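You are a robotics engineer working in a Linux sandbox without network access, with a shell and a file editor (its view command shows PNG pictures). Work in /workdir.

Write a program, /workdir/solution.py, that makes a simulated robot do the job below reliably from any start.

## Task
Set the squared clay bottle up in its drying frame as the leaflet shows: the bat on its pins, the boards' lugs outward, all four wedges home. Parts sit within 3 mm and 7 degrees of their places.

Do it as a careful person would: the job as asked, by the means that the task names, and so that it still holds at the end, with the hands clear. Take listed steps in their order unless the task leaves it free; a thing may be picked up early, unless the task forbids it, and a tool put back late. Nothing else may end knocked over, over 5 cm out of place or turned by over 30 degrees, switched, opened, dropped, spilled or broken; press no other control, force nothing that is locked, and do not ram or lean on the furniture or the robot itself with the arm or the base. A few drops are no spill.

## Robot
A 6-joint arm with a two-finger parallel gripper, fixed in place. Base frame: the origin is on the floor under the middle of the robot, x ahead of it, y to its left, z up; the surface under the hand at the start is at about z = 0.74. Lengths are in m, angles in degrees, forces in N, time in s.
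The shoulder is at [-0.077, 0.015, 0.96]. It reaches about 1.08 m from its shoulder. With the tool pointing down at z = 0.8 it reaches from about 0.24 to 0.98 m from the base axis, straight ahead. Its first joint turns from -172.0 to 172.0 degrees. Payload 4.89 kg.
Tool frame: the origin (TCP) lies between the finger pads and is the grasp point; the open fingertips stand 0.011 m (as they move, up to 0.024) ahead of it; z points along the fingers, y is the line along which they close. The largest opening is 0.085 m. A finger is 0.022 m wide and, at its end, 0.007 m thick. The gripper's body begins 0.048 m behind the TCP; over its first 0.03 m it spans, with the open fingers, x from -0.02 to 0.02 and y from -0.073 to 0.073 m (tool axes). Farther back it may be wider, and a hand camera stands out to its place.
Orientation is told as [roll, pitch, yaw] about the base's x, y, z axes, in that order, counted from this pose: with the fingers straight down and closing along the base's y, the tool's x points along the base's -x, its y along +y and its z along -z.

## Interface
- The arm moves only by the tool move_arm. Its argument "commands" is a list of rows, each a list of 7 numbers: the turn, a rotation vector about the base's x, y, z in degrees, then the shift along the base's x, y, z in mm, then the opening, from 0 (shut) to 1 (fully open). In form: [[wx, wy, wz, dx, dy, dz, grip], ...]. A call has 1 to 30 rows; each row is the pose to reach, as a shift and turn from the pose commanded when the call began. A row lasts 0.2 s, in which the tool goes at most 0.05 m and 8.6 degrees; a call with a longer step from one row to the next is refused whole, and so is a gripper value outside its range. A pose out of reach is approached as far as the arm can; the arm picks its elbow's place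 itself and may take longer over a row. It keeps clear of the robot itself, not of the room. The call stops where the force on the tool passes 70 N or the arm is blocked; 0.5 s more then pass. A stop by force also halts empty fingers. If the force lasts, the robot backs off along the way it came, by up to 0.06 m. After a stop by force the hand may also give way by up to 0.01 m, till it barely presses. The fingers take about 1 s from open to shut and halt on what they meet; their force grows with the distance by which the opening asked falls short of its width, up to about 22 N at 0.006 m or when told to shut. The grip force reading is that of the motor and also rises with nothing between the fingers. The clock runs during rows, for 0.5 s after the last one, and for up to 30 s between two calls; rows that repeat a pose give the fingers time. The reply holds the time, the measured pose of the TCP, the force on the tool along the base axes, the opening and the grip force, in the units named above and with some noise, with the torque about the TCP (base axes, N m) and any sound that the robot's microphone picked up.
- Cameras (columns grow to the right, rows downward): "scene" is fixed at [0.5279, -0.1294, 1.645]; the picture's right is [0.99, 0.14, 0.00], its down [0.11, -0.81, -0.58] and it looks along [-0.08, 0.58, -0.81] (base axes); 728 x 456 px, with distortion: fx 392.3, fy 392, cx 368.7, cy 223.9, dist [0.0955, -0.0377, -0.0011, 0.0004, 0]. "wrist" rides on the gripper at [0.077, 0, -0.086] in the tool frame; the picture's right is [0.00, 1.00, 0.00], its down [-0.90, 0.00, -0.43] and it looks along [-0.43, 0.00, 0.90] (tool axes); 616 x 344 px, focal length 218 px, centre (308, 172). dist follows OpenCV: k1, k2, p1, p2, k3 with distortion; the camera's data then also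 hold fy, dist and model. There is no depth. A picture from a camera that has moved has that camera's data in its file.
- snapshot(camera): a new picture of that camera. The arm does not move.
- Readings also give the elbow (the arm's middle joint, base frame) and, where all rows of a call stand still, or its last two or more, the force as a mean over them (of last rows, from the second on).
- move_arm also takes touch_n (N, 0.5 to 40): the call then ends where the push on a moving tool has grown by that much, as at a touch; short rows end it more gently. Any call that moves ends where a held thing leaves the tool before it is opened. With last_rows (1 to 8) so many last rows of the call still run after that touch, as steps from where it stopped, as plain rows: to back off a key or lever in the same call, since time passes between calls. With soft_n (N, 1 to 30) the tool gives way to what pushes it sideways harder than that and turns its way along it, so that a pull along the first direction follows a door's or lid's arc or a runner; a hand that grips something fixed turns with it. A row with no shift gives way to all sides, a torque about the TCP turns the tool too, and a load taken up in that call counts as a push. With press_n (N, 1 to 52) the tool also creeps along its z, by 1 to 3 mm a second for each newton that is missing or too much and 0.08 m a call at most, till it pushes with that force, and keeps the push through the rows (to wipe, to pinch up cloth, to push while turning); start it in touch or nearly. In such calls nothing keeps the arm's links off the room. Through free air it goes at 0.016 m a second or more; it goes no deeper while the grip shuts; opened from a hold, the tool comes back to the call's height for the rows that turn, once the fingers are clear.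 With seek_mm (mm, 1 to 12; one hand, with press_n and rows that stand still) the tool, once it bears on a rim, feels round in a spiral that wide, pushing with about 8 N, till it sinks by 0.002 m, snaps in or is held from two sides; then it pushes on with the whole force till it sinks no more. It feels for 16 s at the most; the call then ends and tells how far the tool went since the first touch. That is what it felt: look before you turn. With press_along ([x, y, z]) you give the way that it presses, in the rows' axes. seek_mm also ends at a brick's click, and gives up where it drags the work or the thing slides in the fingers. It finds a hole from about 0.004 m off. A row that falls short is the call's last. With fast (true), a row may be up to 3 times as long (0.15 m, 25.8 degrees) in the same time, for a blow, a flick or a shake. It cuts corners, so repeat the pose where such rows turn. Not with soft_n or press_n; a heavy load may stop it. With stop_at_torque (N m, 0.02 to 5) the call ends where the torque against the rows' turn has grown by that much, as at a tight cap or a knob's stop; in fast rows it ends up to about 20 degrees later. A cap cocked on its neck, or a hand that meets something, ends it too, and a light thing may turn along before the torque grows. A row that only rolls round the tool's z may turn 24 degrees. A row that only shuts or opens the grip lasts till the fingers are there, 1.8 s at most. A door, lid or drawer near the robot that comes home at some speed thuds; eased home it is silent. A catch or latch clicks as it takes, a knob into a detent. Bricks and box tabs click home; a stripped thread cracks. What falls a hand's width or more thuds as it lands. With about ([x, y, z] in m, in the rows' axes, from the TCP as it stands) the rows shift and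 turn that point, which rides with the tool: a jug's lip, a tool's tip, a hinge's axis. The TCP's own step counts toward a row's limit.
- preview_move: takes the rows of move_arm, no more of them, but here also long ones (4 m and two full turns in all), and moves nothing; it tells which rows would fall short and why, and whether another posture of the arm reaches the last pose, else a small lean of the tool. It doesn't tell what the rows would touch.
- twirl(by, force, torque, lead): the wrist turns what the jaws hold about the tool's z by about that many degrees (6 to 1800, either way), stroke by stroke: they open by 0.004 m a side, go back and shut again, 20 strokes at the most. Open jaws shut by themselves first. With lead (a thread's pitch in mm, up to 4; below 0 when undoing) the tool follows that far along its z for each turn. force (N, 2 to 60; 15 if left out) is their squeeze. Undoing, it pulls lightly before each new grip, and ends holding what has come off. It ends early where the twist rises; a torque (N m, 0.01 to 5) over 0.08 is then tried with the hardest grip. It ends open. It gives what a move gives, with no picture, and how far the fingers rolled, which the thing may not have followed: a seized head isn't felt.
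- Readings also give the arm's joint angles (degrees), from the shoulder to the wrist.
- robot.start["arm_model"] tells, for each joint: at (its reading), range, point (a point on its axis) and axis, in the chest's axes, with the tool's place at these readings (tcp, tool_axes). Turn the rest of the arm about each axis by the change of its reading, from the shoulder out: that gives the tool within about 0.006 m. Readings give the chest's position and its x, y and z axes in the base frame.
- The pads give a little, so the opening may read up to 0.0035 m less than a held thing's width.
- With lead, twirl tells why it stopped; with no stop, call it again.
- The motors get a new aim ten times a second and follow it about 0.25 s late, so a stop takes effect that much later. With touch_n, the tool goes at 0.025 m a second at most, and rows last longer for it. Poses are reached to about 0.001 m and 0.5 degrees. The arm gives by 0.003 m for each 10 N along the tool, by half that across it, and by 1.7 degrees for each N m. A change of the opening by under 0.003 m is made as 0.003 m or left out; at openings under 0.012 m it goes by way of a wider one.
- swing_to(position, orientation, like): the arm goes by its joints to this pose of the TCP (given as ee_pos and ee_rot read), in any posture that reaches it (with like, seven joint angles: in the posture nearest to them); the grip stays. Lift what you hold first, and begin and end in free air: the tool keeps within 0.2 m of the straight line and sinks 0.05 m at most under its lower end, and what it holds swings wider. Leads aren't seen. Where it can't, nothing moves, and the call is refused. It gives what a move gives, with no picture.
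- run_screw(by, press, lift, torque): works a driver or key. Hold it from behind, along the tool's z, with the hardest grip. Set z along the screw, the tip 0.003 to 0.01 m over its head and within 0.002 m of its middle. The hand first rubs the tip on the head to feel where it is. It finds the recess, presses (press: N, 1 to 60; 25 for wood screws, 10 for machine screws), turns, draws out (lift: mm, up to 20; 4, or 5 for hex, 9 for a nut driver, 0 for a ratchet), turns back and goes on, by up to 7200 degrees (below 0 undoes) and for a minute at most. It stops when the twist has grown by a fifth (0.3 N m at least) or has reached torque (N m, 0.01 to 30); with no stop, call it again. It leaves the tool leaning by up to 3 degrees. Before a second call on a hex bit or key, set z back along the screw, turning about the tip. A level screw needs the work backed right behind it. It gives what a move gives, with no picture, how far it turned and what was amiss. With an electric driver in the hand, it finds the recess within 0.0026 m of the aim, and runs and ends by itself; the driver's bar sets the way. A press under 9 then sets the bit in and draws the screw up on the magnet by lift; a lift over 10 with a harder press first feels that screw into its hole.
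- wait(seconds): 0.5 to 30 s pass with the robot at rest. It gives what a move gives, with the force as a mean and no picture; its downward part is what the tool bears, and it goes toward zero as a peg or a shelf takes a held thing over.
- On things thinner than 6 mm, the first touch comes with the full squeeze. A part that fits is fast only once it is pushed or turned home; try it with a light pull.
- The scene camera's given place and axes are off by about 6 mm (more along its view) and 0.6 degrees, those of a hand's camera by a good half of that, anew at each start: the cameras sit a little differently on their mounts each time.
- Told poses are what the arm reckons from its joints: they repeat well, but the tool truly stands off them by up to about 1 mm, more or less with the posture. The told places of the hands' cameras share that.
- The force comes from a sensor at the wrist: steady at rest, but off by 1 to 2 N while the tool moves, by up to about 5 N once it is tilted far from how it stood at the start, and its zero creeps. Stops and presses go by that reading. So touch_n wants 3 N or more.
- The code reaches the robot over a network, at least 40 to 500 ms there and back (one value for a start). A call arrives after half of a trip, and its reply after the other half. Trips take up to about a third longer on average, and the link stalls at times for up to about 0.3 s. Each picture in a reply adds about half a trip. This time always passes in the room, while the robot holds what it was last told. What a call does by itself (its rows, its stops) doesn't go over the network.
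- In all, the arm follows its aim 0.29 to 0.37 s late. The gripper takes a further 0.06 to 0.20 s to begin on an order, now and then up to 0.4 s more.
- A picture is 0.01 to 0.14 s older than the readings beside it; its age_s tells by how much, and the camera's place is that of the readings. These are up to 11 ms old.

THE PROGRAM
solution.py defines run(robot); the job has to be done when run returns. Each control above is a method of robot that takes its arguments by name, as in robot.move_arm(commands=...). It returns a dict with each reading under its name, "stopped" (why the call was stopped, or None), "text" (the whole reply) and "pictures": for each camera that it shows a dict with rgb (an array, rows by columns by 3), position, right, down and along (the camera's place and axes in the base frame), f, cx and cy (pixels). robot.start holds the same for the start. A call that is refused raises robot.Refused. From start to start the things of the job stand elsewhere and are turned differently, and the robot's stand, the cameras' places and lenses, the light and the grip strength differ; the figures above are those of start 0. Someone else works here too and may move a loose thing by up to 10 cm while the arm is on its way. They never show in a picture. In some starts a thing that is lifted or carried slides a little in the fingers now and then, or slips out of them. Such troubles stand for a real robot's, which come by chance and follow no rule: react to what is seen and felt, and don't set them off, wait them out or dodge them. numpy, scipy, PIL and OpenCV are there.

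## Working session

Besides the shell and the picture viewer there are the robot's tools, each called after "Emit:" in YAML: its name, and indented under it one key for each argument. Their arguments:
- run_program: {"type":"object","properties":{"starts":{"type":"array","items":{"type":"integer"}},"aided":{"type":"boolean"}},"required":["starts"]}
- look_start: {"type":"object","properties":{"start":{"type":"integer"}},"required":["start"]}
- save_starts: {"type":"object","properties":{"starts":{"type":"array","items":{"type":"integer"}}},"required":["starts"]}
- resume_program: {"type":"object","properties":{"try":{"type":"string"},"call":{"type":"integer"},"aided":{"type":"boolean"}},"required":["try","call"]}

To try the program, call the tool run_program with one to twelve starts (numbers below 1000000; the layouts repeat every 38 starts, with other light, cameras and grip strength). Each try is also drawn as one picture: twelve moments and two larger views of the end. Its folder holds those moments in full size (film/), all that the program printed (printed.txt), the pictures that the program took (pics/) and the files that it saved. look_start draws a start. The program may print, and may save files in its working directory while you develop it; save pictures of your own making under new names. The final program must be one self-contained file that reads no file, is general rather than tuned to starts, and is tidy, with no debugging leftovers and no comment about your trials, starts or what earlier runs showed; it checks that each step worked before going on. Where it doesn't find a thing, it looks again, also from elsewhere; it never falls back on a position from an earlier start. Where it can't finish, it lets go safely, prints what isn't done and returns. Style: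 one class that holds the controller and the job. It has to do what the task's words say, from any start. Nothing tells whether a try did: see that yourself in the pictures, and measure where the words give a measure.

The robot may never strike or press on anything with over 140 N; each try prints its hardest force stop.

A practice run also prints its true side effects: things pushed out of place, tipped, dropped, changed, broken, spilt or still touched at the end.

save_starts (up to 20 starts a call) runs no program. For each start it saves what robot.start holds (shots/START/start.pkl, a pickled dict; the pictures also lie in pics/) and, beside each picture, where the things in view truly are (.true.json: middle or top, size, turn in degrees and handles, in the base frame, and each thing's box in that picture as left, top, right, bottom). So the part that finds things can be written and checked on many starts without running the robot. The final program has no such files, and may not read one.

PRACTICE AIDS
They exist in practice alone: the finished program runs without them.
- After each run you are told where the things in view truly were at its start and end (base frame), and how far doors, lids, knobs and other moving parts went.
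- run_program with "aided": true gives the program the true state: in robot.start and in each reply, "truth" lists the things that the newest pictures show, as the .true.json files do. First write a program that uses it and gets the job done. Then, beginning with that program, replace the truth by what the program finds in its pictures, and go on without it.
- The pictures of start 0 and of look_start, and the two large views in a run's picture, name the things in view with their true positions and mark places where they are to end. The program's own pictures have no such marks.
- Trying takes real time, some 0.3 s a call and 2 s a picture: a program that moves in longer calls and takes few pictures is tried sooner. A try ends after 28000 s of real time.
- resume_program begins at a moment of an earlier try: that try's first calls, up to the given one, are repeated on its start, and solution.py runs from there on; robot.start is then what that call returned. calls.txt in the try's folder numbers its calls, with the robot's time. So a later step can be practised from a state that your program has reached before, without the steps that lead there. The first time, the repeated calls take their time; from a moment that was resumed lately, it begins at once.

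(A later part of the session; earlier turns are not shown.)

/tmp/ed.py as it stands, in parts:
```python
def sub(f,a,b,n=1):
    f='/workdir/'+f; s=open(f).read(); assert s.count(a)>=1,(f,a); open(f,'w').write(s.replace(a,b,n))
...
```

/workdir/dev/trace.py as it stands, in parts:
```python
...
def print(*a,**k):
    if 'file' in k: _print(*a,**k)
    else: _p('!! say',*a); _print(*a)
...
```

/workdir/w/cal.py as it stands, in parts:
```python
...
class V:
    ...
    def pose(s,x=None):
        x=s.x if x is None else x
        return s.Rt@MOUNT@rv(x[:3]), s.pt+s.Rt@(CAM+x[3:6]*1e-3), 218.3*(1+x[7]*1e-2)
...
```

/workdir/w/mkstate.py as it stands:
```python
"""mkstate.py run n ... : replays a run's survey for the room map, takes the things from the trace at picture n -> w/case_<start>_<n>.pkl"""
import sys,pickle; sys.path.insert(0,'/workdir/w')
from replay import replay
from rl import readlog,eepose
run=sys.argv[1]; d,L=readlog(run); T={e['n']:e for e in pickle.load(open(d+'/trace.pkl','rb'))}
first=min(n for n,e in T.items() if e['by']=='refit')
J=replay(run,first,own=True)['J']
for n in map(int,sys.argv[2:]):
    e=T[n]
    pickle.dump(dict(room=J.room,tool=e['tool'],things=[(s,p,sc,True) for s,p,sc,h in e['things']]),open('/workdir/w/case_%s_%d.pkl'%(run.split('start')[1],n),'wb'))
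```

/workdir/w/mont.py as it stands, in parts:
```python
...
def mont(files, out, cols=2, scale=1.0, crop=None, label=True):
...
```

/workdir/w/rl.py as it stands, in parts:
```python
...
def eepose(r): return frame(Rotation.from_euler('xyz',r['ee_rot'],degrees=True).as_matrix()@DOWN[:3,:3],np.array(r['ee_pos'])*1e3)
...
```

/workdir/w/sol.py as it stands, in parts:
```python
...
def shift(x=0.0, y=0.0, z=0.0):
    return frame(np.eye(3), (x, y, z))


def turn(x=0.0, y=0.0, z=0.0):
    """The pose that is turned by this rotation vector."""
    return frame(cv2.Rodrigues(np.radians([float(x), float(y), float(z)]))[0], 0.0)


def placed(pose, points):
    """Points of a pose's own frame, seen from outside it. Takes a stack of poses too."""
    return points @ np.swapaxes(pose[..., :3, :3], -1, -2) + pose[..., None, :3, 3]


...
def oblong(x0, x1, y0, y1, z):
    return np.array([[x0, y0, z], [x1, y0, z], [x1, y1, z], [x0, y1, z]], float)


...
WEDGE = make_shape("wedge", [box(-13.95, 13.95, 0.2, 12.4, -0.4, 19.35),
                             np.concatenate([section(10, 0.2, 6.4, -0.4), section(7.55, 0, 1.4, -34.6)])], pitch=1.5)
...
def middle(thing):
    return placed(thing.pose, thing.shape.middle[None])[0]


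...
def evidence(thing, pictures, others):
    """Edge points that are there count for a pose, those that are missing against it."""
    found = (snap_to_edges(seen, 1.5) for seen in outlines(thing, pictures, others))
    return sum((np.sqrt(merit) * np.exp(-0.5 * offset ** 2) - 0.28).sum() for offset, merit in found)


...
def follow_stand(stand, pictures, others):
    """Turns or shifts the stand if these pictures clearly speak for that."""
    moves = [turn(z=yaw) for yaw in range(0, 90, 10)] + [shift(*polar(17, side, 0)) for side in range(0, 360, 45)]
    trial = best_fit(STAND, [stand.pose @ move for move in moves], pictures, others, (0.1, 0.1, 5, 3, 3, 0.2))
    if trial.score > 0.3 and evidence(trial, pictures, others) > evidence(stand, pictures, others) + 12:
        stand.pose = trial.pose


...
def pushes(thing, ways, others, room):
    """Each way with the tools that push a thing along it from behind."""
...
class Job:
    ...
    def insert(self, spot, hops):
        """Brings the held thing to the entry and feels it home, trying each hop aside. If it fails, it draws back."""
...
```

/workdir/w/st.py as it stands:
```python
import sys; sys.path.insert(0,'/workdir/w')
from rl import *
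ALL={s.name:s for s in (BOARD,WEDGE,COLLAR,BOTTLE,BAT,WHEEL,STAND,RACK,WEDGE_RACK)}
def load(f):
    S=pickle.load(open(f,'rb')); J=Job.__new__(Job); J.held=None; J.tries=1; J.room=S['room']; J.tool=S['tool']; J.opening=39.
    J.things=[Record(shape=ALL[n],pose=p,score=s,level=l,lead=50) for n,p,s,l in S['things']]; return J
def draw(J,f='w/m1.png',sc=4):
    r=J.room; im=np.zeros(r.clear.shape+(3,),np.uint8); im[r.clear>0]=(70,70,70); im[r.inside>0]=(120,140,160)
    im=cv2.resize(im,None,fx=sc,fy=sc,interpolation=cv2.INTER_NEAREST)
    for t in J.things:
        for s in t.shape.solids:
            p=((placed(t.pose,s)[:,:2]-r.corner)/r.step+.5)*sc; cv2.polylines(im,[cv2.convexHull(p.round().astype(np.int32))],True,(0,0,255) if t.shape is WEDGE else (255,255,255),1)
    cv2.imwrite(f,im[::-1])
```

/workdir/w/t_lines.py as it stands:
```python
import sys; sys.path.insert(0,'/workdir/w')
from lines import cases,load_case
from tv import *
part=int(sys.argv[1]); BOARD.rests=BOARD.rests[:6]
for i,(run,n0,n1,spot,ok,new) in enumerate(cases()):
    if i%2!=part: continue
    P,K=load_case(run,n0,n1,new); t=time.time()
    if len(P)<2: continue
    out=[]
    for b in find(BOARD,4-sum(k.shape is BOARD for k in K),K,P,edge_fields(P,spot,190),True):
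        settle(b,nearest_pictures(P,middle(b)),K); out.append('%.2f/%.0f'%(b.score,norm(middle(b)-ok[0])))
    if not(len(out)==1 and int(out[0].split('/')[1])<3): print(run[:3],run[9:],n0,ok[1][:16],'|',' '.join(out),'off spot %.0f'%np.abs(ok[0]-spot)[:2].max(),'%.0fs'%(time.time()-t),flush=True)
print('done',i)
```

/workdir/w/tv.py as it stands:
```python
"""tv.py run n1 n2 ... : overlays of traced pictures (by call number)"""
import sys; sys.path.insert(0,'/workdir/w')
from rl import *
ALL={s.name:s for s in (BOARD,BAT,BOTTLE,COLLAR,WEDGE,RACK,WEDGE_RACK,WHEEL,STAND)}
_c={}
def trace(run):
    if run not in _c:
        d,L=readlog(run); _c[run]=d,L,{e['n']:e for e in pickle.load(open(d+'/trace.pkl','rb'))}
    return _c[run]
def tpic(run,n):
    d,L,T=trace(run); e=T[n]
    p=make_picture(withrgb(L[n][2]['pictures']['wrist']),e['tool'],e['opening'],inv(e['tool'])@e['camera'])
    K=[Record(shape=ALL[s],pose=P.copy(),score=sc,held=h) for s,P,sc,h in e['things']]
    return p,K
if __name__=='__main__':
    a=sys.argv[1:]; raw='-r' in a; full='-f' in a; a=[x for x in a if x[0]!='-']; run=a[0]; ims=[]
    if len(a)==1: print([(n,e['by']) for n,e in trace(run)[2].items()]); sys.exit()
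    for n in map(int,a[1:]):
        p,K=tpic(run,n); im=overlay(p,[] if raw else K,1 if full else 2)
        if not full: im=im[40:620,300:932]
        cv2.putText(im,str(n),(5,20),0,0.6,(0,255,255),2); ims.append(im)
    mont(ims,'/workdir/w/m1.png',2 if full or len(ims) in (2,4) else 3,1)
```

```bash
cd /workdir && python - <<'EOF'
import sys; sys.path.insert(0,'w')
from ed import *
sub('src/d_find.py','    if trial.score > 0.3 and evidence(trial, pictures, others) > evidence(stand, pictures, others) + 12:','    if evidence(trial, pictures, others) > evidence(stand, pictures, others) + 30:')
EOF
python build.py log drop trace; awk 'length>120' src/*.py; python -m pyflakes w/sol.py 2>/dev/null | head; export OMP_NUM_THREADS=1; (timeout 500 python w/t_mc.py wedge 0 40 > /tmp/a.txt 2>&1 & timeout 500 python w/t_mc.py board 0 40 > /tmp/b.txt 2>&1; wait); wc -l /tmp/a.txt /tmp/b.txt; grep -hE "NONE|LOOP|DRAG|Error" /tmp/a.txt /tmp/b.txt | cut -c1-200
```

```text
2095 lines
  40 /tmp/a.txt
  40 /tmp/b.txt
  80 total
1 10 r462 z740 up[-1  0  0] gap 5 ['DRAGpush170', 'wedge rack', 'collar'] 11s
3 13 r113 z741 up[ 0  0 -1] gap 5 ['DRAGpush230', 'table', 'wedge rack', 'collar'] 4s
4 15 r113 z740 up[ 0 -1  0] gap 21 ['DRAGpush230', 'wedge rack', 'collar'] 3s
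5 17 r176 z740 up[0 1 0] gap 3 ['DRAGpush80', 'table', 'wedge rack', 'collar'] 2s
6 18 r74 z740 up[-1  0  0] gap 6 ['NONE'] 71s
7 21 r109 z740 up[ 0 -1  0] gap 18 ['DRAGpush230', 'wedge rack', 'collar'] 5s
10 _7 r101 z740 up[ 0 -1  0] gap 13 ['DRAGpush230', 'wedge rack', 'collar'] 24s
14 11 r98 z740 up[ 0 -1  0] gap 22 ['DRAGpush170', 'wedge rack', 'collar'] 11s
15 13 r377 z740 up[ 0 -1  0] gap 18 ['DRAGpush230', 'wedge rack', 'collar'] 1s
18 18 r128 z740 up[ 0 -1  0] gap 22 ['DRAGpush230', 'wedge rack', 'collar'] 3s
19 21 r139 z741 up[ 0  0 -1] gap 21 ['DRAGpush230', 'table', 'wedge rack', 'collar'] 3s
21 _3 r381 z740 up[ 0 -1  0] gap 5 ['DRAGpush230', 'wedge rack', 'collar'] 4s
23 _9 r132 z740 up[ 0 -1  0] gap 2 ['DRAGpush230', 'wedge rack', 'collar'] 3s
28 15 r117 z740 up[0 1 0] gap 22 ['DRAGpush230', 'wedge rack', 'collar'] 4s
29 17 r123 z740 up[1 0 0] gap 6 ['DRAGpush170', 'wedge rack', 'collar'] 6s
30 18 r92 z740 up[ 0 -1  0] gap 11 ['DRAGpush170', 'wedge rack', 'collar'] 37s
31 21 r125 z740 up[0 1 0] gap 22 ['DRAGpush230', 'wedge rack', 'collar'] 3s
33 _3 r185 z740 up[0 1 0] gap 11 ['DRAGpush40', 'table', 'wedge rack', 'collar'] 3s
34 _7 r118 z740 up[0 1 0] gap 22 ['DRAGpush170', 'table', 'wedge rack', 'collar'] 29s
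36 _0 r236 z740 up[0 1 0] gap 11 ['DRAGpush230', 'wedge rack', 'collar'] 2s
6 18 r96 z740 up[ 0 -1  0] gap 5 ['DRAG120', 'board rack', 'bat'] 7s
7 21 r99 z740 up[0 1 0] gap 11 ['DRAG230', 'board rack', 'bat'] 8s
10 _7 r118 z740 up[0 1 0] gap 16 ['DRAG80', 'board rack', 'bat'] 6s
11 _9 r130 z740 up[ 0 -1  0] gap 12 ['DRAG230', 'table', 'board rack', 'bat'] 8s
13 10 r133 z740 up[ 0 -1  0] gap 12 ['DRAG230', 'board rack', 'bat'] 5s
15 13 r100 z740 up[ 0 -1  0] gap 12 ['DRAG230', 'board rack', 'bat'] 9s
32 22 r130 z740 up[0 1 0] gap 12 ['DRAG170', 'board rack', 'bat'] 7s
```

Emit:
run_program:
  starts: [2007,2009,2011,2012,2013,2014]
  aided: true

```text
start 2007: the program ran to its end; ended at 937 s after 389 calls; force stops 0; side effects: none; picture: runs/031_start2007/film.png
truly, at the start (base frame, m): slotted bat middle [0.262, 0.662, 0.783], turned -28.0 degrees; squared clay bottle middle [0.536, 0.392, 0.815], turned 41.0 degrees; wooden collar middle [0.748, 0.566, 0.748], turned -121.0 degrees; drying board middle [0.797, 0.207, 0.746], turned -51.0 degrees; drying board middle [0.543, 0.129, 0.746], turned 64.0 degrees; drying board middle [0.347, 0.338, 0.746], turned 49.0 degrees; drying board middle [0.554, 0.289, 0.746], turned -45.0 degrees; red wedge middle [0.116, 0.771, 0.777], turned -38.0 degrees; red wedge middle [0.146, 0.808, 0.777], turned -38.0 degrees; red wedge middle [0.175, 0.846, 0.777], turned -38.0 degrees; red wedge middle [0.204, 0.884, 0.777], turned -38.0 degrees; wedge rack middle [0.164, 0.832, 0.762], turned -38.0 degrees
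truly, at the end (base frame, m): slotted bat middle [0.445, 0.518, 0.798], turned -45.0 degrees; squared clay bottle middle [0.521, 0.381, 0.792], turned -73.0 degrees; wooden collar middle [0.748, 0.566, 0.748], turned -121.0 degrees; drying board middle [0.419, 0.544, 0.852], turned -135.0 degrees; drying board middle [0.473, 0.544, 0.852], turned 135.0 degrees; drying board middle [0.758, 0.403, 0.768], turned -106.0 degrees; drying board middle [0.682, 0.265, 0.775], turned 122.0 degrees; red wedge middle [0.116, 0.771, 0.777], turned -38.0 degrees; red wedge middle [0.146, 0.808, 0.777], turned -38.0 degrees; red wedge middle [0.175, 0.846, 0.777], turned -38.0 degrees; red wedge middle [0.204, 0.884, 0.777], turned -38.0 degrees; leaflet middle [0.546, 0.816, 0.873], turned -44.0 degrees; bat rest middle [0.262, 0.662, 0.755], turned -53.0 degrees
Trying again: the board slipped out of the fingers.
Trying again: the board slipped out of the fingers.
Trying again: (test) let the board fall.
Trying again: (test) let the bottle fall.
Giving up: I can't find every bottle. Not done: bottle, board 3, board 4, collar, wedge 1, wedge 2, wedge 3, wedge 4.

start 2009: the program ran to its end; ended at 2152 s after 945 calls; force stops 0; side effects: none; picture: runs/031_start2009/film.png
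truly, at the start (base frame, m): slotted bat middle [0.296, 0.752, 0.783], turned -18.0 degrees; squared clay bottle middle [0.351, 0.286, 0.815], turned -104.0 degrees; wooden collar middle [0.566, 0.548, 0.748], turned -133.0 degrees; drying board middle [0.73, 0.479, 0.746], turned -102.0 degrees; drying board middle [0.613, 0.119, 0.746], turned 121.0 degrees; drying board middle [0.464, 0.226, 0.746], turned 7.0 degrees; drying board middle [0.61, 0.405, 0.746], turned -34.0 degrees; red wedge middle [0.037, 0.796, 0.777], turned -55.0 degrees; red wedge middle [0.077, 0.823, 0.777], turned -55.0 degrees; red wedge middle [0.116, 0.85, 0.777], turned -55.0 degrees; red wedge middle [0.155, 0.877, 0.777], turned -55.0 degrees
truly, at the end (base frame, m): slotted bat middle [0.375, 0.516, 0.798], turned -45.0 degrees; squared clay bottle middle [0.375, 0.517, 0.887], turned 44.0 degrees; wooden collar middle [0.375, 0.517, 0.894], turned -45.0 degrees; drying board middle [0.347, 0.543, 0.852], turned -136.0 degrees; drying board middle [0.348, 0.49, 0.852], turned -45.0 degrees; drying board middle [0.401, 0.544, 0.852], turned 135.0 degrees; drying board middle [0.402, 0.49, 0.852], turned 45.0 degrees; red wedge middle [0.407, 0.485, 0.895], turned 45.0 degrees; red wedge middle [0.406, 0.55, 0.895], turned 135.0 degrees; red wedge middle [0.342, 0.485, 0.895], turned -45.0 degrees; red wedge middle [0.343, 0.549, 0.895], turned -134.0 degrees; bat rest middle [0.296, 0.752, 0.755], turned -43.0 degrees
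Trying again: the board slipped out of the fingers.
Trying again: the collar slipped out of the fingers.
Trying again: (test) let the wedge fall.
Trying again: (test) let the wedge fall.
Trying again: (test) let the wedge fall.
Trying again: (test) let the wedge fall.
Trying again: (test) let the wedge fall.
Trying again: (test) let the wedge fall.
Trying again: the wedge slipped out of the fingers.
The drying frame is set up.

start 2011: the program ran to its end; ended at 1581 s after 742 calls; force stops 0; side effects: none; picture: runs/031_start2011/film.png
truly, at the start (base frame, m): slotted bat middle [0.287, 0.648, 0.783], turned 0.0 degrees; squared clay bottle middle [0.388, 0.32, 0.815], turned 127.0 degrees; wooden collar middle [0.603, 0.503, 0.748], turned -131.0 degrees; drying board middle [0.375, 0.178, 0.746], turned -31.0 degrees; drying board middle [0.553, 0.297, 0.746], turned -37.0 degrees; drying board middle [0.769, 0.062, 0.749], turned -169.0 degrees; drying board middle [0.769, 0.392, 0.746], turned 50.0 degrees; red wedge middle [0.12, 0.752, 0.777], turned -33.0 degrees; red wedge middle [0.146, 0.792, 0.777], turned -33.0 degrees; red wedge middle [0.172, 0.832, 0.777], turned -33.0 degrees; red wedge middle [0.199, 0.871, 0.777], turned -33.0 degrees
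truly, at the end (base frame, m): slotted bat middle [0.41, 0.481, 0.798], turned -45.0 degrees; squared clay bottle middle [0.411, 0.481, 0.887], turned -136.0 degrees; wooden collar middle [0.412, 0.481, 0.894], turned -45.0 degrees; drying board middle [0.384, 0.454, 0.852], turned -45.0 degrees; drying board middle [0.437, 0.508, 0.852], turned 135.0 degrees; drying board middle [0.438, 0.455, 0.852], turned 45.0 degrees; drying board middle [0.385, 0.508, 0.852], turned -135.0 degrees; red wedge middle [0.444, 0.45, 0.895], turned 45.0 degrees; red wedge middle [0.379, 0.449, 0.895], turned -45.0 degrees; red wedge middle [0.38, 0.515, 0.895], turned -135.0 degrees; red wedge middle [0.445, 0.514, 0.895], turned 135.0 degrees; bat rest middle [0.287, 0.648, 0.755], turned -25.0 degrees
Trying again: (test) let the bat fall.
Trying again: (test) let the bat fall.
Trying again: (test) let the board fall.
Trying again: (test) let the board fall.
Trying again: (test) let the board fall.
Trying again: (test) let the board fall.
The drying frame is set up.

start 2012: the program ran to its end; ended at 1813 s after 836 calls; force stops 0; side effects: none; picture: runs/031_start2012/film.png
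truly, at the start (base frame, m): slotted bat middle [0.348, 0.559, 0.783], turned -27.0 degrees; squared clay bottle middle [0.66, 0.299, 0.815], turned 81.0 degrees; wooden collar middle [0.751, 0.432, 0.748], turned 32.0 degrees; drying board middle [0.942, 0.177, 0.746], turned 12.0 degrees; drying board middle [0.633, 0.127, 0.746], turned 152.0 degrees; drying board middle [0.957, 0.408, 0.746], turned 98.0 degrees; drying board middle [0.441, 0.277, 0.746], turned 78.0 degrees; red wedge middle [0.215, 0.698, 0.777], turned -36.0 degrees; red wedge middle [0.243, 0.736, 0.777], turned -36.0 degrees; red wedge middle [0.271, 0.775, 0.777], turned -36.0 degrees; red wedge middle [0.3, 0.814, 0.777], turned -36.0 degrees; wedge rack middle [0.261, 0.761, 0.762], turned -36.0 degrees
truly, at the end (base frame, m): slotted bat middle [0.517, 0.446, 0.798], turned -45.0 degrees; squared clay bottle middle [0.516, 0.446, 0.887], turned 134.0 degrees; wooden collar middle [0.517, 0.445, 0.894], turned -135.0 degrees; drying board middle [0.543, 0.472, 0.852], turned 135.0 degrees; drying board middle [0.491, 0.472, 0.852], turned -136.0 degrees; drying board middle [0.543, 0.418, 0.852], turned 44.0 degrees; drying board middle [0.491, 0.419, 0.852], turned -45.0 degrees; red wedge middle [0.549, 0.477, 0.895], turned 135.0 degrees; red wedge middle [0.549, 0.413, 0.895], turned 45.0 degrees; red wedge middle [0.484, 0.477, 0.895], turned -135.0 degrees; red wedge middle [0.485, 0.413, 0.895], turned -45.0 degrees; bat rest middle [0.347, 0.559, 0.755], turned -52.0 degrees
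Trying again: (test) let the collar fall.
Trying again: a collar is not where it was.
Trying again: (test) let the wedge fall.
Trying again: (test) let the wedge fall.
Trying again: (test) let the wedge fall.
Trying again: (test) let the wedge fall.
Trying again: (test) let the wedge fall.
The drying frame is set up.

start 2013: the program ran to its end; ended at 1765 s after 825 calls; force stops 0; side effects: none; picture: runs/031_start2013/film.png
truly, at the start (base frame, m): slotted bat middle [0.384, 0.537, 0.783], turned -24.0 degrees; squared clay bottle middle [0.643, 0.383, 0.815], turned -168.0 degrees; wooden collar middle [0.439, 0.129, 0.748], turned 149.0 degrees; drying board middle [0.582, 0.024, 0.798], turned -36.0 degrees; drying board middle [0.543, 0.184, 0.753], turned 132.0 degrees; drying board middle [0.702, 0.028, 0.746], turned 77.0 degrees; drying board middle [0.926, 0.295, 0.746], turned -121.0 degrees; red wedge middle [0.112, 0.645, 0.777], turned -78.0 degrees; red wedge middle [0.159, 0.656, 0.777], turned -78.0 degrees; red wedge middle [0.206, 0.666, 0.777], turned -78.0 degrees; red wedge middle [0.253, 0.676, 0.777], turned -78.0 degrees; wedge rack middle [0.189, 0.662, 0.762], turned -78.0 degrees
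truly, at the end (base frame, m): slotted bat middle [0.516, 0.375, 0.798], turned -45.0 degrees; squared clay bottle middle [0.516, 0.374, 0.887], turned 135.0 degrees; wooden collar middle [0.517, 0.375, 0.894], turned 135.0 degrees; drying board middle [0.489, 0.401, 0.852], turned -135.0 degrees; drying board middle [0.543, 0.348, 0.852], turned 45.0 degrees; drying board middle [0.49, 0.348, 0.852], turned -45.0 degrees; drying board middle [0.542, 0.402, 0.852], turned 135.0 degrees; red wedge middle [0.706, 0.566, 0.746], turned 92.0 degrees; red wedge middle [0.549, 0.343, 0.895], turned 45.0 degrees; red wedge middle [0.484, 0.343, 0.895], turned -45.0 degrees; red wedge middle [0.485, 0.407, 0.895], turned -135.0 degrees; leaflet middle [0.542, 0.786, 0.873], turned -34.0 degrees; bat rest middle [0.384, 0.537, 0.755], turned -49.0 degrees
Trying again: (test) let the board fall.
Trying again: a board is not where it was.
Trying again: (test) let the board fall.
Trying again: the board slipped out of the fingers.
Trying again: (test) let the wedge fall.
Trying again: the fingers met something on their way in.
Trying again: the fingers met something on their way in.
Trying again: the fingers met something on their way in.
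Trying again: the fingers met something on their way in.
Trying again: the fingers met something on their way in.
Trying again: the fingers met something on their way in.
Trying again: the fingers met something on their way in.
Trying again: the fingers met something on their way in.
Trying again: the fingers met something on their way in.
Giving up: the fingers met something on their way in. Not done: wedge 4.

start 2014: the program ran to its end; ended at 1741 s after 809 calls; force stops 0; side effects: none; picture: runs/031_start2014/film.png
truly, at the start (base frame, m): slotted bat middle [0.38, 0.681, 0.783], turned -13.0 degrees; squared clay bottle middle [0.481, 0.274, 0.815], turned 23.0 degrees; wooden collar middle [0.77, 0.573, 0.748], turned -178.0 degrees; drying board middle [0.688, 0.175, 0.757], turned -147.0 degrees; drying board middle [0.649, 0.11, 0.746], turned -68.0 degrees; drying board middle [0.54, 0.353, 0.746], turned -25.0 degrees; drying board middle [0.683, 0.4, 0.746], turned 72.0 degrees; red wedge middle [0.158, 0.774, 0.777], turned -51.0 degrees; red wedge middle [0.195, 0.804, 0.777], turned -51.0 degrees; red wedge middle [0.232, 0.835, 0.777], turned -51.0 degrees; red wedge middle [0.269, 0.865, 0.777], turned -51.0 degrees
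truly, at the end (base frame, m): slotted bat middle [0.516, 0.516, 0.798], turned -45.0 degrees; squared clay bottle middle [0.515, 0.516, 0.887], turned 134.0 degrees; wooden collar middle [0.516, 0.516, 0.894], turned -135.0 degrees; drying board middle [0.489, 0.542, 0.852], turned -136.0 degrees; drying board middle [0.542, 0.489, 0.852], turned 45.0 degrees; drying board middle [0.489, 0.489, 0.852], turned -46.0 degrees; drying board middle [0.543, 0.542, 0.852], turned 134.0 degrees; red wedge middle [0.484, 0.548, 0.895], turned -136.0 degrees; red wedge middle [0.548, 0.548, 0.895], turned 135.0 degrees; red wedge middle [0.484, 0.484, 0.895], turned -45.0 degrees; red wedge middle [0.547, 0.484, 0.895], turned 45.0 degrees; bat rest middle [0.38, 0.681, 0.755], turned -38.0 degrees
Trying again: a board is not where it was.
Trying again: (test) let the board fall.
Trying again: (test) let the board fall.
Trying again: (test) let the board fall.
Trying again: (test) let the board fall.
Trying again: (test) let the board fall.
Trying again: (test) let the wedge fall.
The drying frame is set up.
```

```bash
cd /workdir && tail -n 16 runs/031_start2007/trace.txt | cut -c1-170; echo; grep -n "let the wedge fall" runs/031_start2013/trace.txt | cut -c1-60; awk '/let the wedge fall/{s=1} s' runs/031_start2013/trace.txt | head -36 | cut -c1-170; grep -hE "!! drag" runs/031_*/trace.txt | cut -c1-170 | head -30
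```

```text
[291 t651] ===== bottle
[297 t664] refit True bottle[535, 392, 815] 0.44 Linf t0 moved (0.2 0.1 -0.0 | -0.0 0.0 0.5)
[297 t664] take bottle cost 0.9 to bat grasp (0.0 0.0 147.1 | 46.6 173.9 0.0) out 1
[300 t671]   there 0.47 n211 of 0.44 
[302 t676]   there 0.54 n234 of 0.44 
[308 t690] !! lose bottle[461, 462, 925] 0.44 Linf t0
[308 t690] !! say Trying again: (test) let the bottle fall.
[308 t690] !! search [461. 462. 770.]
[315 t704] found  | missing [('bottle', 1)]
[324 t739] found bottle[204, 821, 827] 0.33 Linf t34~ | missing []
[330 t763] refit False bottle[204, 821, 827] 0.33 Linf t34~ moved (0.0 0.0 0.0 | -0.0 0.0 -0.0)
[356 t817] found bottle[343, 815, 905] 0.37 Linf t21~ | missing []
[362 t855] refit False bottle[343, 815, 905] 0.37 Linf t21~ moved (0.0 0.0 0.0 | -0.0 0.0 0.0)
[388 t908] found  | missing [('bottle', 1)]
[388 t908] !! say Giving up: I can't find every bottle. Not done: bottle, board 3, board 4, collar, wedge 1, wedge 2, wedge 3, wedge 4.
[389 t936] end; real 975 s, cpu 148 s, pictures 131, MB 312

203:[626 t1305] !! say Trying again: (test) let the wedge fa
[626 t1305] !! say Trying again: (test) let the wedge fall.
[626 t1305] !! search [555. 412. 770.]
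[632 t1317] found wedge[590, 547, 914] 0.59 L14 t97~ | missing []
[638 t1331] refit False wedge[590, 547, 914] 0.59 L14 t97~ moved (-0.0 -0.0 0.0 | -0.0 -0.0 -0.0)
[647 t1350] found wedge[697, 580, 747] 0.41 L22 t90~ | missing []
[652 t1374] refit True wedge[697, 582, 745] 0.58 L49 t94~ moved (2.1 -3.1 -1.5 | 2.1 3.2 14.1)
[652 t1374] ===== wedge 4
[656 t1384] refit True wedge[697, 581, 745] 0.55 L39 t92~ moved (0.0 0.1 0.3 | -1.5 0.6 -0.8)
[656 t1384] !! make room wedge[697, 581, 745] 0.55 L39 t92~
[656 t1384] !! drag wedge[697, 581, 745] 0.55 L39 t92~ [  40. -227.    0.] (686.0 573.7 774.3 | -177.3 31.3 0.0)
[659 t1395]   there 0.52 n179 of 0.55 
[660 t1396]   feel () left 50.4 !!
[661 t1397] !! lose wedge[697, 581, 745] 0.55 L39 t92~
[661 t1397] !! say Trying again: the fingers met something on their way in.
[661 t1397] !! search [697. 581. 770.]
[668 t1413] found wedge[696, 582, 746] 0.53 L36 t90 | missing []
[668 t1413] ===== wedge 4
[673 t1427] refit True wedge[696, 582, 746] 0.66 L108 t90 moved (-0.1 0.0 -0.1 | 0.0 -0.5 -0.0)
[673 t1427] !! make room wedge[696, 582, 746] 0.66 L108 t90
[673 t1427] !! drag wedge[696, 582, 746] 0.66 L108 t90 [  85. -147.    0.] (704.2 602.0 766.4 | -65.8 -113.9 -32.1)
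[677 t1436]   there 0.72 n63 of 0.66 
[682 t1453] !! lose wedge[696, 582, 746] 0.66 L108 t90
[682 t1453] !! dragged [810. 420. 804.] [ 0.7  2.4 -1.6]
[682 t1453] !! search [756. 479. 770.]
[689 t1468] found wedge[697, 580, 746] 0.67 L55 t90 | missing []
[689 t1468] ===== wedge 4
[694 t1482] refit True wedge[697, 580, 746] 0.70 L108 t90 moved (-0.2 0.0 -0.0 | 0.0 -0.6 -0.0)
[694 t1482] !! make room wedge[697, 580, 746] 0.70 L108 t90
[694 t1482] !! drag wedge[697, 580, 746] 0.70 L108 t90 [  60. -104.    0.] (703.1 603.1 768.1 | -131.0 75.6 50.3)
[697 t1486]   there 0.69 n199 of 0.70 
[702 t1501] !! lose wedge[697, 580, 746] 0.70 L108 t90
[702 t1501] !! dragged [780. 469. 813.] [ 0.7  1.8 -1.6]
[702 t1501] !! search [739. 507. 770.]
[709 t1517] found wedge[697, 577, 746] 0.65 L65 t90 | missing []
[709 t1517] ===== wedge 4
[714 t1531] refit True wedge[697, 577, 746] 0.72 L107 t90 moved (-0.1 0.0 0.1 | 0.0 -0.5 -0.0)
[656 t1384] !! drag wedge[697, 581, 745] 0.55 L39 t92~ [  40. -227.    0.] (686.0 573.7 774.3 | -177.3 31.3 0.0)
[673 t1427] !! drag wedge[696, 582, 746] 0.66 L108 t90 [  85. -147.    0.] (704.2 602.0 766.4 | -65.8 -113.9 -32.1)
[682 t1453] !! dragged [810. 420. 804.] [ 0.7  2.4 -1.6]
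[694 t1482] !! drag wedge[697, 580, 746] 0.70 L108 t90 [  60. -104.    0.] (703.1 603.1 768.1 | -131.0 75.6 50.3)
[702 t1501] !! dragged [780. 469. 813.] [ 0.7  1.8 -1.6]
[714 t1531] !! drag wedge[697, 577, 746] 0.72 L107 t90 [ 92. -77.   0.] (694.5 598.3 768.2 | -131.0 75.6 50.3)
[722 t1550] !! dragged [803. 492. 813.] [ 0.7  1.6 -1.5]
```

View /workdir/runs/031_start2013/film.png

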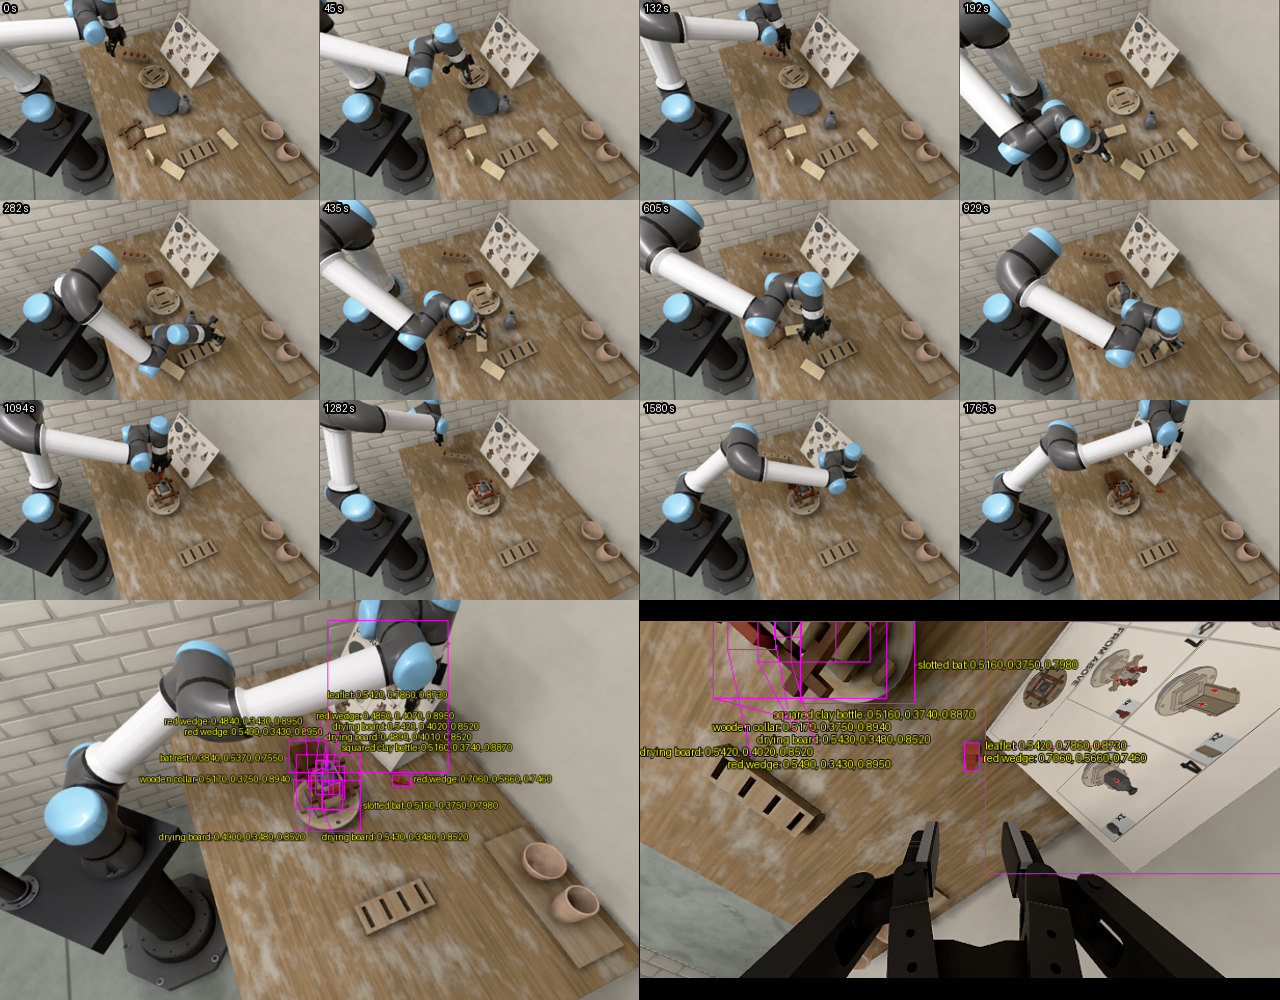

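```bash
cd /workdir && awk '/let the wedge fall/{s=1} s' runs/031_start2013/trace.txt | tail -n +37 | grep -vE "=====|say|search|lose" | head -34 | cut -c1-150; python - <<'EOF'
import sys; sys.path.insert(0,'/workdir/w')
from tv import *
d,L,T=trace('031_start2013')
for i in (658,660,678,679,680,681,698,699,700):
    n,kw,r=L[i]
    if n!='move_arm': continue
    P=eepose(r); print(i,len(kw['commands']),kw.get('touch_n'),np.round(kw['commands'][-1],1),'tip',(P@shift(z=24))[:3,3].round(1),'z',P[:3,2],'x',P[:3,0],r['stopped'],r['force'],r.get('joint angles'))
print(L[660][2]['text'][:600])
for n in (673,694,714):
    w=min((k for k in tpic('031_start2013',n)[1] if k.shape is WEDGE),key=lambda k:middle(k)[2]); print(n,middle(w),'blade dir',-w.pose[:3,2],'y',w.pose[:3,1])
EOF
```

```text
[714 t1531] !! make room wedge[697, 577, 746] 0.72 L107 t90
[714 t1531] !! drag wedge[697, 577, 746] 0.72 L107 t90 [ 92. -77.   0.] (694.5 598.3 768.2 | -131.0 75.6 50.3)
[717 t1536]   there 0.71 n199 of 0.72 
[722 t1550] !! dragged [803. 492. 813.] [ 0.7  1.6 -1.5]
[729 t1565] found wedge[707, 565, 746] 0.63 L43 t90 | missing []
[735 t1581] refit True wedge[706, 566, 746] 0.73 L123 t90 moved (-0.1 0.0 0.1 | 0.0 0.9 0.0)
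[735 t1581] take wedge cost 17.0 to !! table grasp (0.0 25.3 6.0 | 69.3 -69.3 69.3) out 1
[738 t1588]   there 0.82 n151 of 0.73 
[739 t1590]   feel () left 43.1 !!
[745 t1599] refit True wedge[707, 565, 746] 0.70 L116 t90 moved (0.1 0.0 0.0 | -0.0 -0.5 0.0)
[745 t1599] take wedge cost 18.1 to !! table grasp (0.0 27.1 6.0 | 69.3 -69.3 69.3) out 1
[748 t1605]   there 0.81 n151 of 0.70 
[749 t1607]   feel () left 41.9 !!
[755 t1616] refit True wedge[707, 566, 746] 0.71 L115 t90 moved (-0.1 -0.1 -0.0 | -0.0 -0.2 0.0)
[755 t1616] take wedge cost 19.1 to !! table grasp (0.0 25.3 6.0 | 69.3 69.3 -69.3) out 1
[758 t1622]   there 0.63 n165 of 0.71 
[759 t1624]   feel () left 37.8 !!
[766 t1639] refit True wedge[706, 565, 746] 0.73 L122 t90 moved (0.1 -0.2 0.2 | -0.0 -0.1 -0.0)
[766 t1639] take wedge cost 20.1 to !! table grasp (0.0 27.1 6.0 | 69.3 69.3 -69.3) out 1
[769 t1645]   there 0.67 n165 of 0.73 
[770 t1648]   feel () left 31.7 !!
[777 t1662] refit True wedge[706, 566, 746] 0.71 L119 t90 moved (0.0 0.2 -0.0 | -0.0 -0.0 0.0)
[777 t1662] take wedge cost 22.5 to !! table grasp (0.0 25.3 6.0 | 69.3 -69.3 69.3) out 1
[780 t1669]   there 0.79 n151 of 0.71 
[781 t1672]   feel () left 29.7 !!
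[787 t1681] refit True wedge[706, 566, 746] 0.73 L121 t90 moved (-0.0 -0.2 0.0 | -0.0 0.0 0.0)
[787 t1681] take wedge cost 23.6 to !! table grasp (0.0 27.1 6.0 | 69.3 -69.3 69.3) out 1
[790 t1687]   there 0.78 n151 of 0.73 
[791 t1690]   feel () left 26.0 !!
[797 t1699] refit True wedge[707, 566, 746] 0.69 L114 t90 moved (0.0 0.0 0.0 | -0.0 -0.1 0.0)
[797 t1699] take wedge cost 24.6 to !! table grasp (0.0 25.3 6.0 | 69.3 69.3 -69.3) out 1
[800 t1706]   there 0.71 n192 of 0.69 
[801 t1709]   feel () left 23.3 !!
[808 t1724] refit True wedge[706, 566, 746] 0.71 L118 t90 moved (-0.1 0.0 0.1 | -0.0 -0.2 0.0)
658 14 None [-13.5 -10.2  65.2 -11.8   2.6 -58.6   0. ] tip [686.9 573.1 805. ] z [ 0.    0.01 -1.  ] x [ 0.94 -0.34  0.  ] None [0.6, -1.6, 1.8] [33.3, 58.2, 0.0, 48.7, 107.4, 89.8, -127.0]
660 21 4.0 [ -0.4   0.3  -0.3  -0.8   0.8 -50.7   0. ] tip [686.6 574.  804.7] z [ 0.01  0.01 -1.  ] x [ 0.94 -0.34  0.  ] stopped in row 3: the force on the tool changed by as much as was asked; the commanded pose now lies on the row's line, as far along as the tool got [0.2, -0.3, -0.2] [33.3, 58.2, 0.0, 48.8, 107.7, 89.7, -126.9]
678 20 4.0 [ -0.3  -0.2  -0.1 -19.5  34.  -30.6   0. ] tip [694.3 618.5 755.5] z [-0.39  0.68 -0.62] x [-0.31  0.54  0.79] None [1.3, 2.0, -1.5] [21.7, 69.4, 0.0, 46.5, 105.3, 39.0, 76.5]
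679 3 4.0 [ 0.2  0.  -0.1  0.4 -0.2 -3.9  0. ] tip [695.4 618.8 752. ] z [-0.39  0.69 -0.61] x [-0.3   0.53  0.79] None [1.1, 2.2, -1.3] [21.5, 69.7, 0.0, 46.8, 106.2, 38.5, 77.0]
680 30 8.0 [   0.     0.     0.    85.  -147.2    0.     0. ] tip [780.1 471.1 751.9] z [-0.39  0.69 -0.61] x [-0.3   0.53  0.79] None [1.3, 2.5, -1.7] [10.5, 71.9, 0.0, 38.7, 87.6, 41.8, 60.4]
681 2 None [0. 0. 0. 0. 0. 7. 0.] tip [780.1 471.  759.3] z [-0.39  0.69 -0.61] x [-0.3   0.53  0.79] None [1.3, 2.7, -1.9] [10.5, 71.3, 0.0, 38.7, 87.0, 41.8, 60.4]
698 21 4.0 [ -0.   -0.2   0.3 -15.7  28.9 -38.1   0. ] tip [695.4 617.6 753.5] z [-0.34  0.58 -0.74] x [ 0.37 -0.64 -0.67] None [1.3, 1.4, -0.8] [23.6, 67.8, 0.0, 46.2, 107.8, 48.3, -98.9]
699 3 4.0 [ 0.1 -0.2 -0.3 -0.5 -0.7 -3.2  0. ] tip [695.1 616.7 751.2] z [-0.33  0.58 -0.74] x [ 0.37 -0.64 -0.67] None [1.3, 2.4, -0.8] [23.6, 67.3, 0.0, 47.7, 109.8, 48.3, -98.3]
700 21 8.0 [   0.     0.     0.    60.  -103.9    0.     0. ] tip [755.3 512.9 750.8] z [-0.33  0.58 -0.74] x [ 0.37 -0.64 -0.67] None [1.2, 2.4, -1.4] [15.6, 67.3, 0.0, 46.0, 101.1, 49.5, -108.8]
t: 1396.0
ee_pos: [0.6864, 0.5738, 0.8287]
ee_rot: [-0.7, 0.2, 160.3]
force: [0.2, -0.3, -0.2]
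torque: [0.06, -0.02, 0.01]
grip_width: 0.0
grip_force: 18.2
joint angles: [33.3, 58.2, 0.0, 48.8, 107.7, 89.7, -126.9]
elbow: [0.358, 0.2038, 1.1841]
joints allow a turn about the tool's z of: [300.0, -40.0]
chest position: [0.0, -0.0, 0.9601]
chest axes: [[1.0, 0.0, 0.0], [0.0, 1.0, 0.0], [0.0, 0.0, 1.0]]
stopped in row 3: the force on the tool changed by as much as was asked; the commanded pose now lies on the row's line, as far along as the tool got
673 [696.27 581.77 746.23] blade dir [0.82 0.57 0.  ] y [-0. -0.  1.]
694 [696.92 579.74 746.21] blade dir [0.86 0.51 0.  ] y [-0. -0.  1.]
714 [697.1  577.39 746.25] blade dir [0.9  0.43 0.  ] y [-0. -0.  1.]
```

```bash
cd /workdir && python - <<'EOF'
import sys; sys.path.insert(0,'/workdir/w')
from tv import *
d,L,T=trace('031_start2013'); last=None
for i,(n,kw,r) in enumerate(L):
    if isinstance(r,str): continue
    for t in r.get('truth') or []:
        if t['name']=='leaflet':
            c=np.array(t['centre'])*1e3
            if last is None or norm(c-last)>.5: print('leaflet',i,c,t['yaw'],t.get('size')); last=c
for i in (657,658,660,661,736,737,739,740,747,749,757,759,768,770,779,781,799,801):
    n,kw,r=L[i]
    if n!='move_arm': continue
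    P=eepose(r); print(i,len(kw['commands']),kw.get('touch_n'),'tcp',P[:3,3].round(0),'z',P[:3,2].round(1),'x',P[:3,0].round(1),(r['stopped'] or '')[:18],r['force'],r['torque'],r.get('joint angles'))
EOF
python w/tv.py -r -f 031_start2013 659 738 758 800
```

```text
leaflet 4 [539. 762. 873.] -39.0 [0.42, 0.193, 0.265]
leaflet 658 [542. 769. 873.] -37.0 [0.42, 0.193, 0.265]
leaflet 660 [542. 770. 873.] -37.0 [0.42, 0.193, 0.265]
leaflet 737 [541. 773. 873.] -37.0 [0.42, 0.193, 0.265]
leaflet 739 [541. 775. 873.] -36.0 [0.42, 0.193, 0.265]
leaflet 759 [542. 778. 873.] -36.0 [0.42, 0.193, 0.265]
leaflet 770 [542. 779. 873.] -35.0 [0.42, 0.193, 0.265]
leaflet 791 [543. 780. 873.] -35.0 [0.42, 0.193, 0.265]
leaflet 801 [543. 782. 873.] -35.0 [0.42, 0.193, 0.265]
leaflet 812 [542. 786. 873.] -34.0 [0.42, 0.193, 0.265]
657 3 None tcp [698. 571. 887.] z [-0.   0.3 -1. ] x [ 0.1 -1.  -0.3]  [1.3, 0.9, -0.4] [-0.11, 0.11, 0.02] [28.7, 51.5, 0.0, 55.8, 114.0, 75.4, -64.9]
658 14 None tcp [687. 573. 829.] z [ 0.  0. -1.] x [ 0.9 -0.3  0. ]  [0.6, -1.6, 1.8] [0.22, 0.06, 0.03] [33.3, 58.2, 0.0, 48.7, 107.4, 89.8, -127.0]
660 21 4.0 tcp [686. 574. 829.] z [ 0.  0. -1.] x [ 0.9 -0.3  0. ] stopped in row 3:  [0.2, -0.3, -0.2] [0.06, -0.02, 0.01] [33.3, 58.2, 0.0, 48.8, 107.7, 89.7, -126.9]
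661 3 None tcp [686. 573. 879.] z [ 0. -0. -1.] x [ 0.9 -0.3  0. ]  [0.3, -0.4, -0.3] [0.06, -0.01, -0.01] [33.4, 56.2, 0.0, 44.9, 101.2, 90.1, -126.8]
736 3 None tcp [708. 555. 890.] z [-0.   0.3 -1. ] x [ 0.1 -1.  -0.3]  [0.7, 0.7, -0.7] [-0.05, 0.02, 0.01] [27.3, 51.2, 0.0, 56.0, 113.4, 75.2, -65.4]
737 20 None tcp [692. 564. 815.] z [ 0. -0. -1.] x [-1. -0. -0.]  [0.8, -0.8, 0.7] [0.08, 0.05, 0.02] [32.7, 59.1, 0.0, 48.8, 107.8, 90.2, 30.0]
739 22 4.0 tcp [693. 565. 808.] z [ 0. -0. -1.] x [-1. -0. -0.] stopped in row 5:  [0.1, -0.9, 0.2] [0.07, 0.0, 0.05] [32.7, 59.6, 0.0, 49.0, 108.4, 90.1, 29.9]
740 3 None tcp [693. 565. 859.] z [ 0. -0. -1.] x [-1. -0. -0.]  [0.9, -0.6, -1.1] [0.09, 0.08, 0.0] [32.7, 57.0, 0.0, 46.3, 103.2, 90.2, 30.0]
747 19 None tcp [693. 565. 818.] z [-0.  0. -1.] x [-1. -0.  0.]  [0.5, -0.5, -0.6] [0.06, 0.02, 0.01] [32.6, 59.0, 0.0, 48.7, 107.7, 89.8, 30.2]
749 21 4.0 tcp [693. 565. 809.] z [-0.  0. -1.] x [-1. -0.  0.] stopped in row 6:  [0.0, -0.8, 0.0] [0.06, 0.02, 0.02] [32.6, 59.4, 0.0, 49.2, 108.7, 89.7, 30.2]
757 18 None tcp [693. 565. 815.] z [-0.  0. -1.] x [ 1.  0. -0.]  [0.2, -0.2, 0.1] [0.04, 0.0, 0.01] [32.6, 59.1, 0.0, 48.9, 108.0, 89.8, -149.4]
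759 20 4.0 tcp [693. 565. 803.] z [ 0.  0. -1.] x [1. 0. 0.] stopped in row 7:  [0.7, -0.7, -0.6] [0.1, 0.06, 0.0] [32.7, 59.8, 0.0, 49.4, 109.2, 90.1, -149.8]
768 17 None tcp [692. 565. 817.] z [ 0.  0. -1.] x [1. 0. 0.]  [0.4, -0.4, -0.2] [0.07, 0.02, 0.01] [32.7, 58.8, 0.0, 49.2, 108.2, 89.9, -149.5]
770 21 4.0 tcp [693. 565. 799.] z [ 0.  0. -1.] x [1. 0. 0.] stopped in row 11: [0.6, -0.6, -0.4] [0.08, 0.04, 0.02] [32.6, 60.0, 0.0, 49.7, 110.0, 89.9, -149.5]
779 20 None tcp [693. 565. 815.] z [ 0. -0. -1.] x [-1. -0. -0.]  [0.3, -0.2, -0.5] [0.05, -0.03, 0.02] [32.7, 59.3, 0.0, 48.5, 107.6, 90.2, 30.2]
781 20 4.0 tcp [693. 565. 795.] z [-0. -0. -1.] x [-1. -0.  0.] stopped in row 11: [0.2, 0.1, -0.3] [-0.01, 0.0, 0.01] [32.7, 60.4, 0.0, 49.4, 109.6, 90.1, 30.2]
799 18 None tcp [693. 565. 815.] z [ 0. -0. -1.] x [1. 0. 0.]  [0.1, -0.8, 0.2] [0.11, -0.05, 0.01] [32.8, 59.1, 0.0, 49.1, 108.4, 90.4, -149.7]
801 20 4.0 tcp [693. 565. 789.] z [-0.  0. -1.] x [ 1.  0. -0.] stopped in row 13: [0.2, -0.8, -0.7] [0.12, 0.01, 0.01] [32.6, 60.7, 0.0, 49.8, 110.4, 89.8, -149.9]
```

View /workdir/w/m1.png

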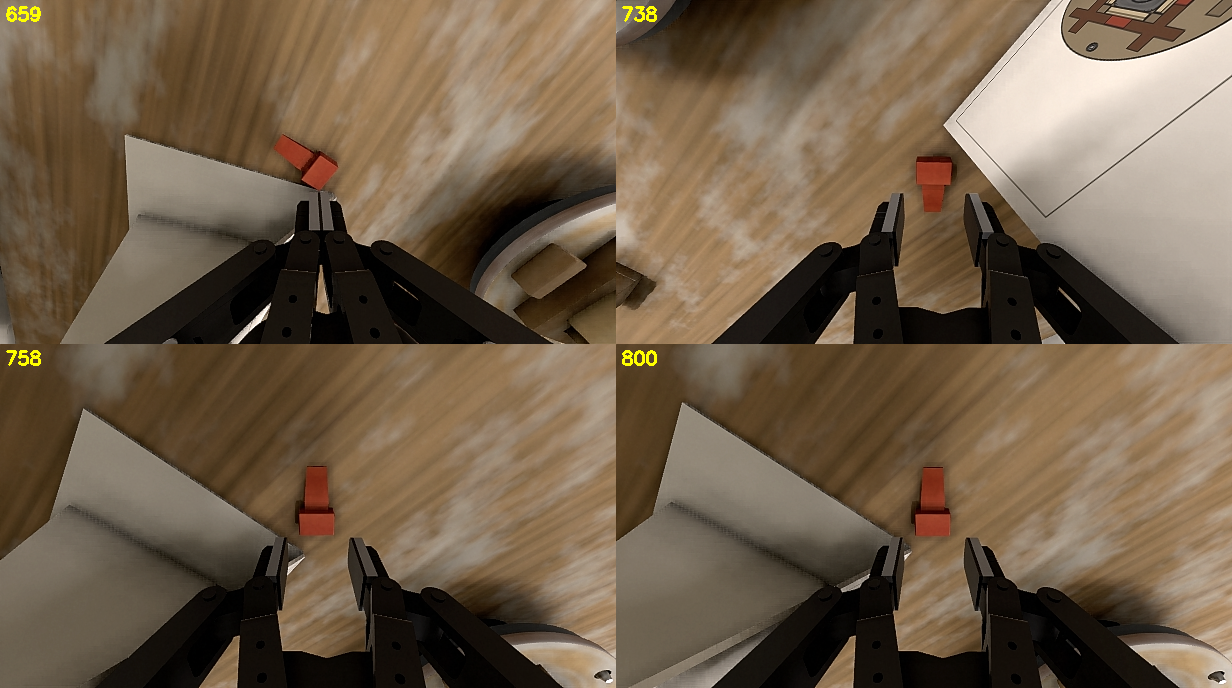

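```bash
cd /workdir && sed -i "s/^first=min(n for n,e in T.items() if e\['by'\]=='refit')/first=min(n for n,e in T.items() if e['by']=='refit')\nleaf=next((t for n,kw,r in L if not isinstance(r,str) for t in r.get('truth') or [] if t['name']=='leaflet'),None)/; s/pickle.dump(dict(room=J.room,/pickle.dump(dict(leaf=leaf,room=J.room,/" w/mkstate.py; export OMP_NUM_THREADS=1
first(){ python - "$1" <<'EOF'
import sys,pickle,glob
T=pickle.load(open(glob.glob('/workdir/runs/'+sys.argv[1]+'/trace.pkl')[0],'rb')); print([e['n'] for e in T if e['by']=='refit'][0])
EOF
}
(python w/mkstate.py 031_start2013 735 656 673 $(first 031_start2013); for s in 031_start2007 031_start2009 031_start2011 029_start2001 029_start2002 029_start2003; do python w/mkstate.py $s $(first $s); done) > /tmp/a.txt 2>&1 &
(for s in 031_start2012 031_start2014 030_start2008 030_start2010 029_start2004 029_start2005 029_start2006; do python w/mkstate.py $s $(first $s); done) > /tmp/b.txt 2>&1; wait; grep -v "^stop" /tmp/a.txt /tmp/b.txt | tail -5
cat > w/t_x.py <<'EOF'
import sys; sys.path.insert(0,'/workdir/w')
from st import *
ims=[]
for f in sorted(glob.glob('w/case_*_[23][0-9].pkl'))[:12]:
    J=load(f); leaf=pickle.load(open(f,'rb'))['leaf']; draw(J,'/tmp/d.png',2); im=cv2.imread('/tmp/d.png')[::-1].copy(); r=J.room
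    P=shift(*np.array(leaf['centre'])*1e3)@turn(z=leaf['yaw']); p=((placed(P,oblong(-210,210,-96.5,96.5,0))[:,:2]-r.corner)/r.step+.5)*2
    cv2.polylines(im,[p.round().astype(np.int32)],True,(0,255,255),1); im=im[::-1][40:400,90:470].copy(); cv2.putText(im,f[7:11],(5,20),0,.6,(0,255,0),2); ims.append(im)
mont(ims,'/workdir/w/m1.png',4,1)
EOF
python w/t_x.py
```

```text
(no output)
```

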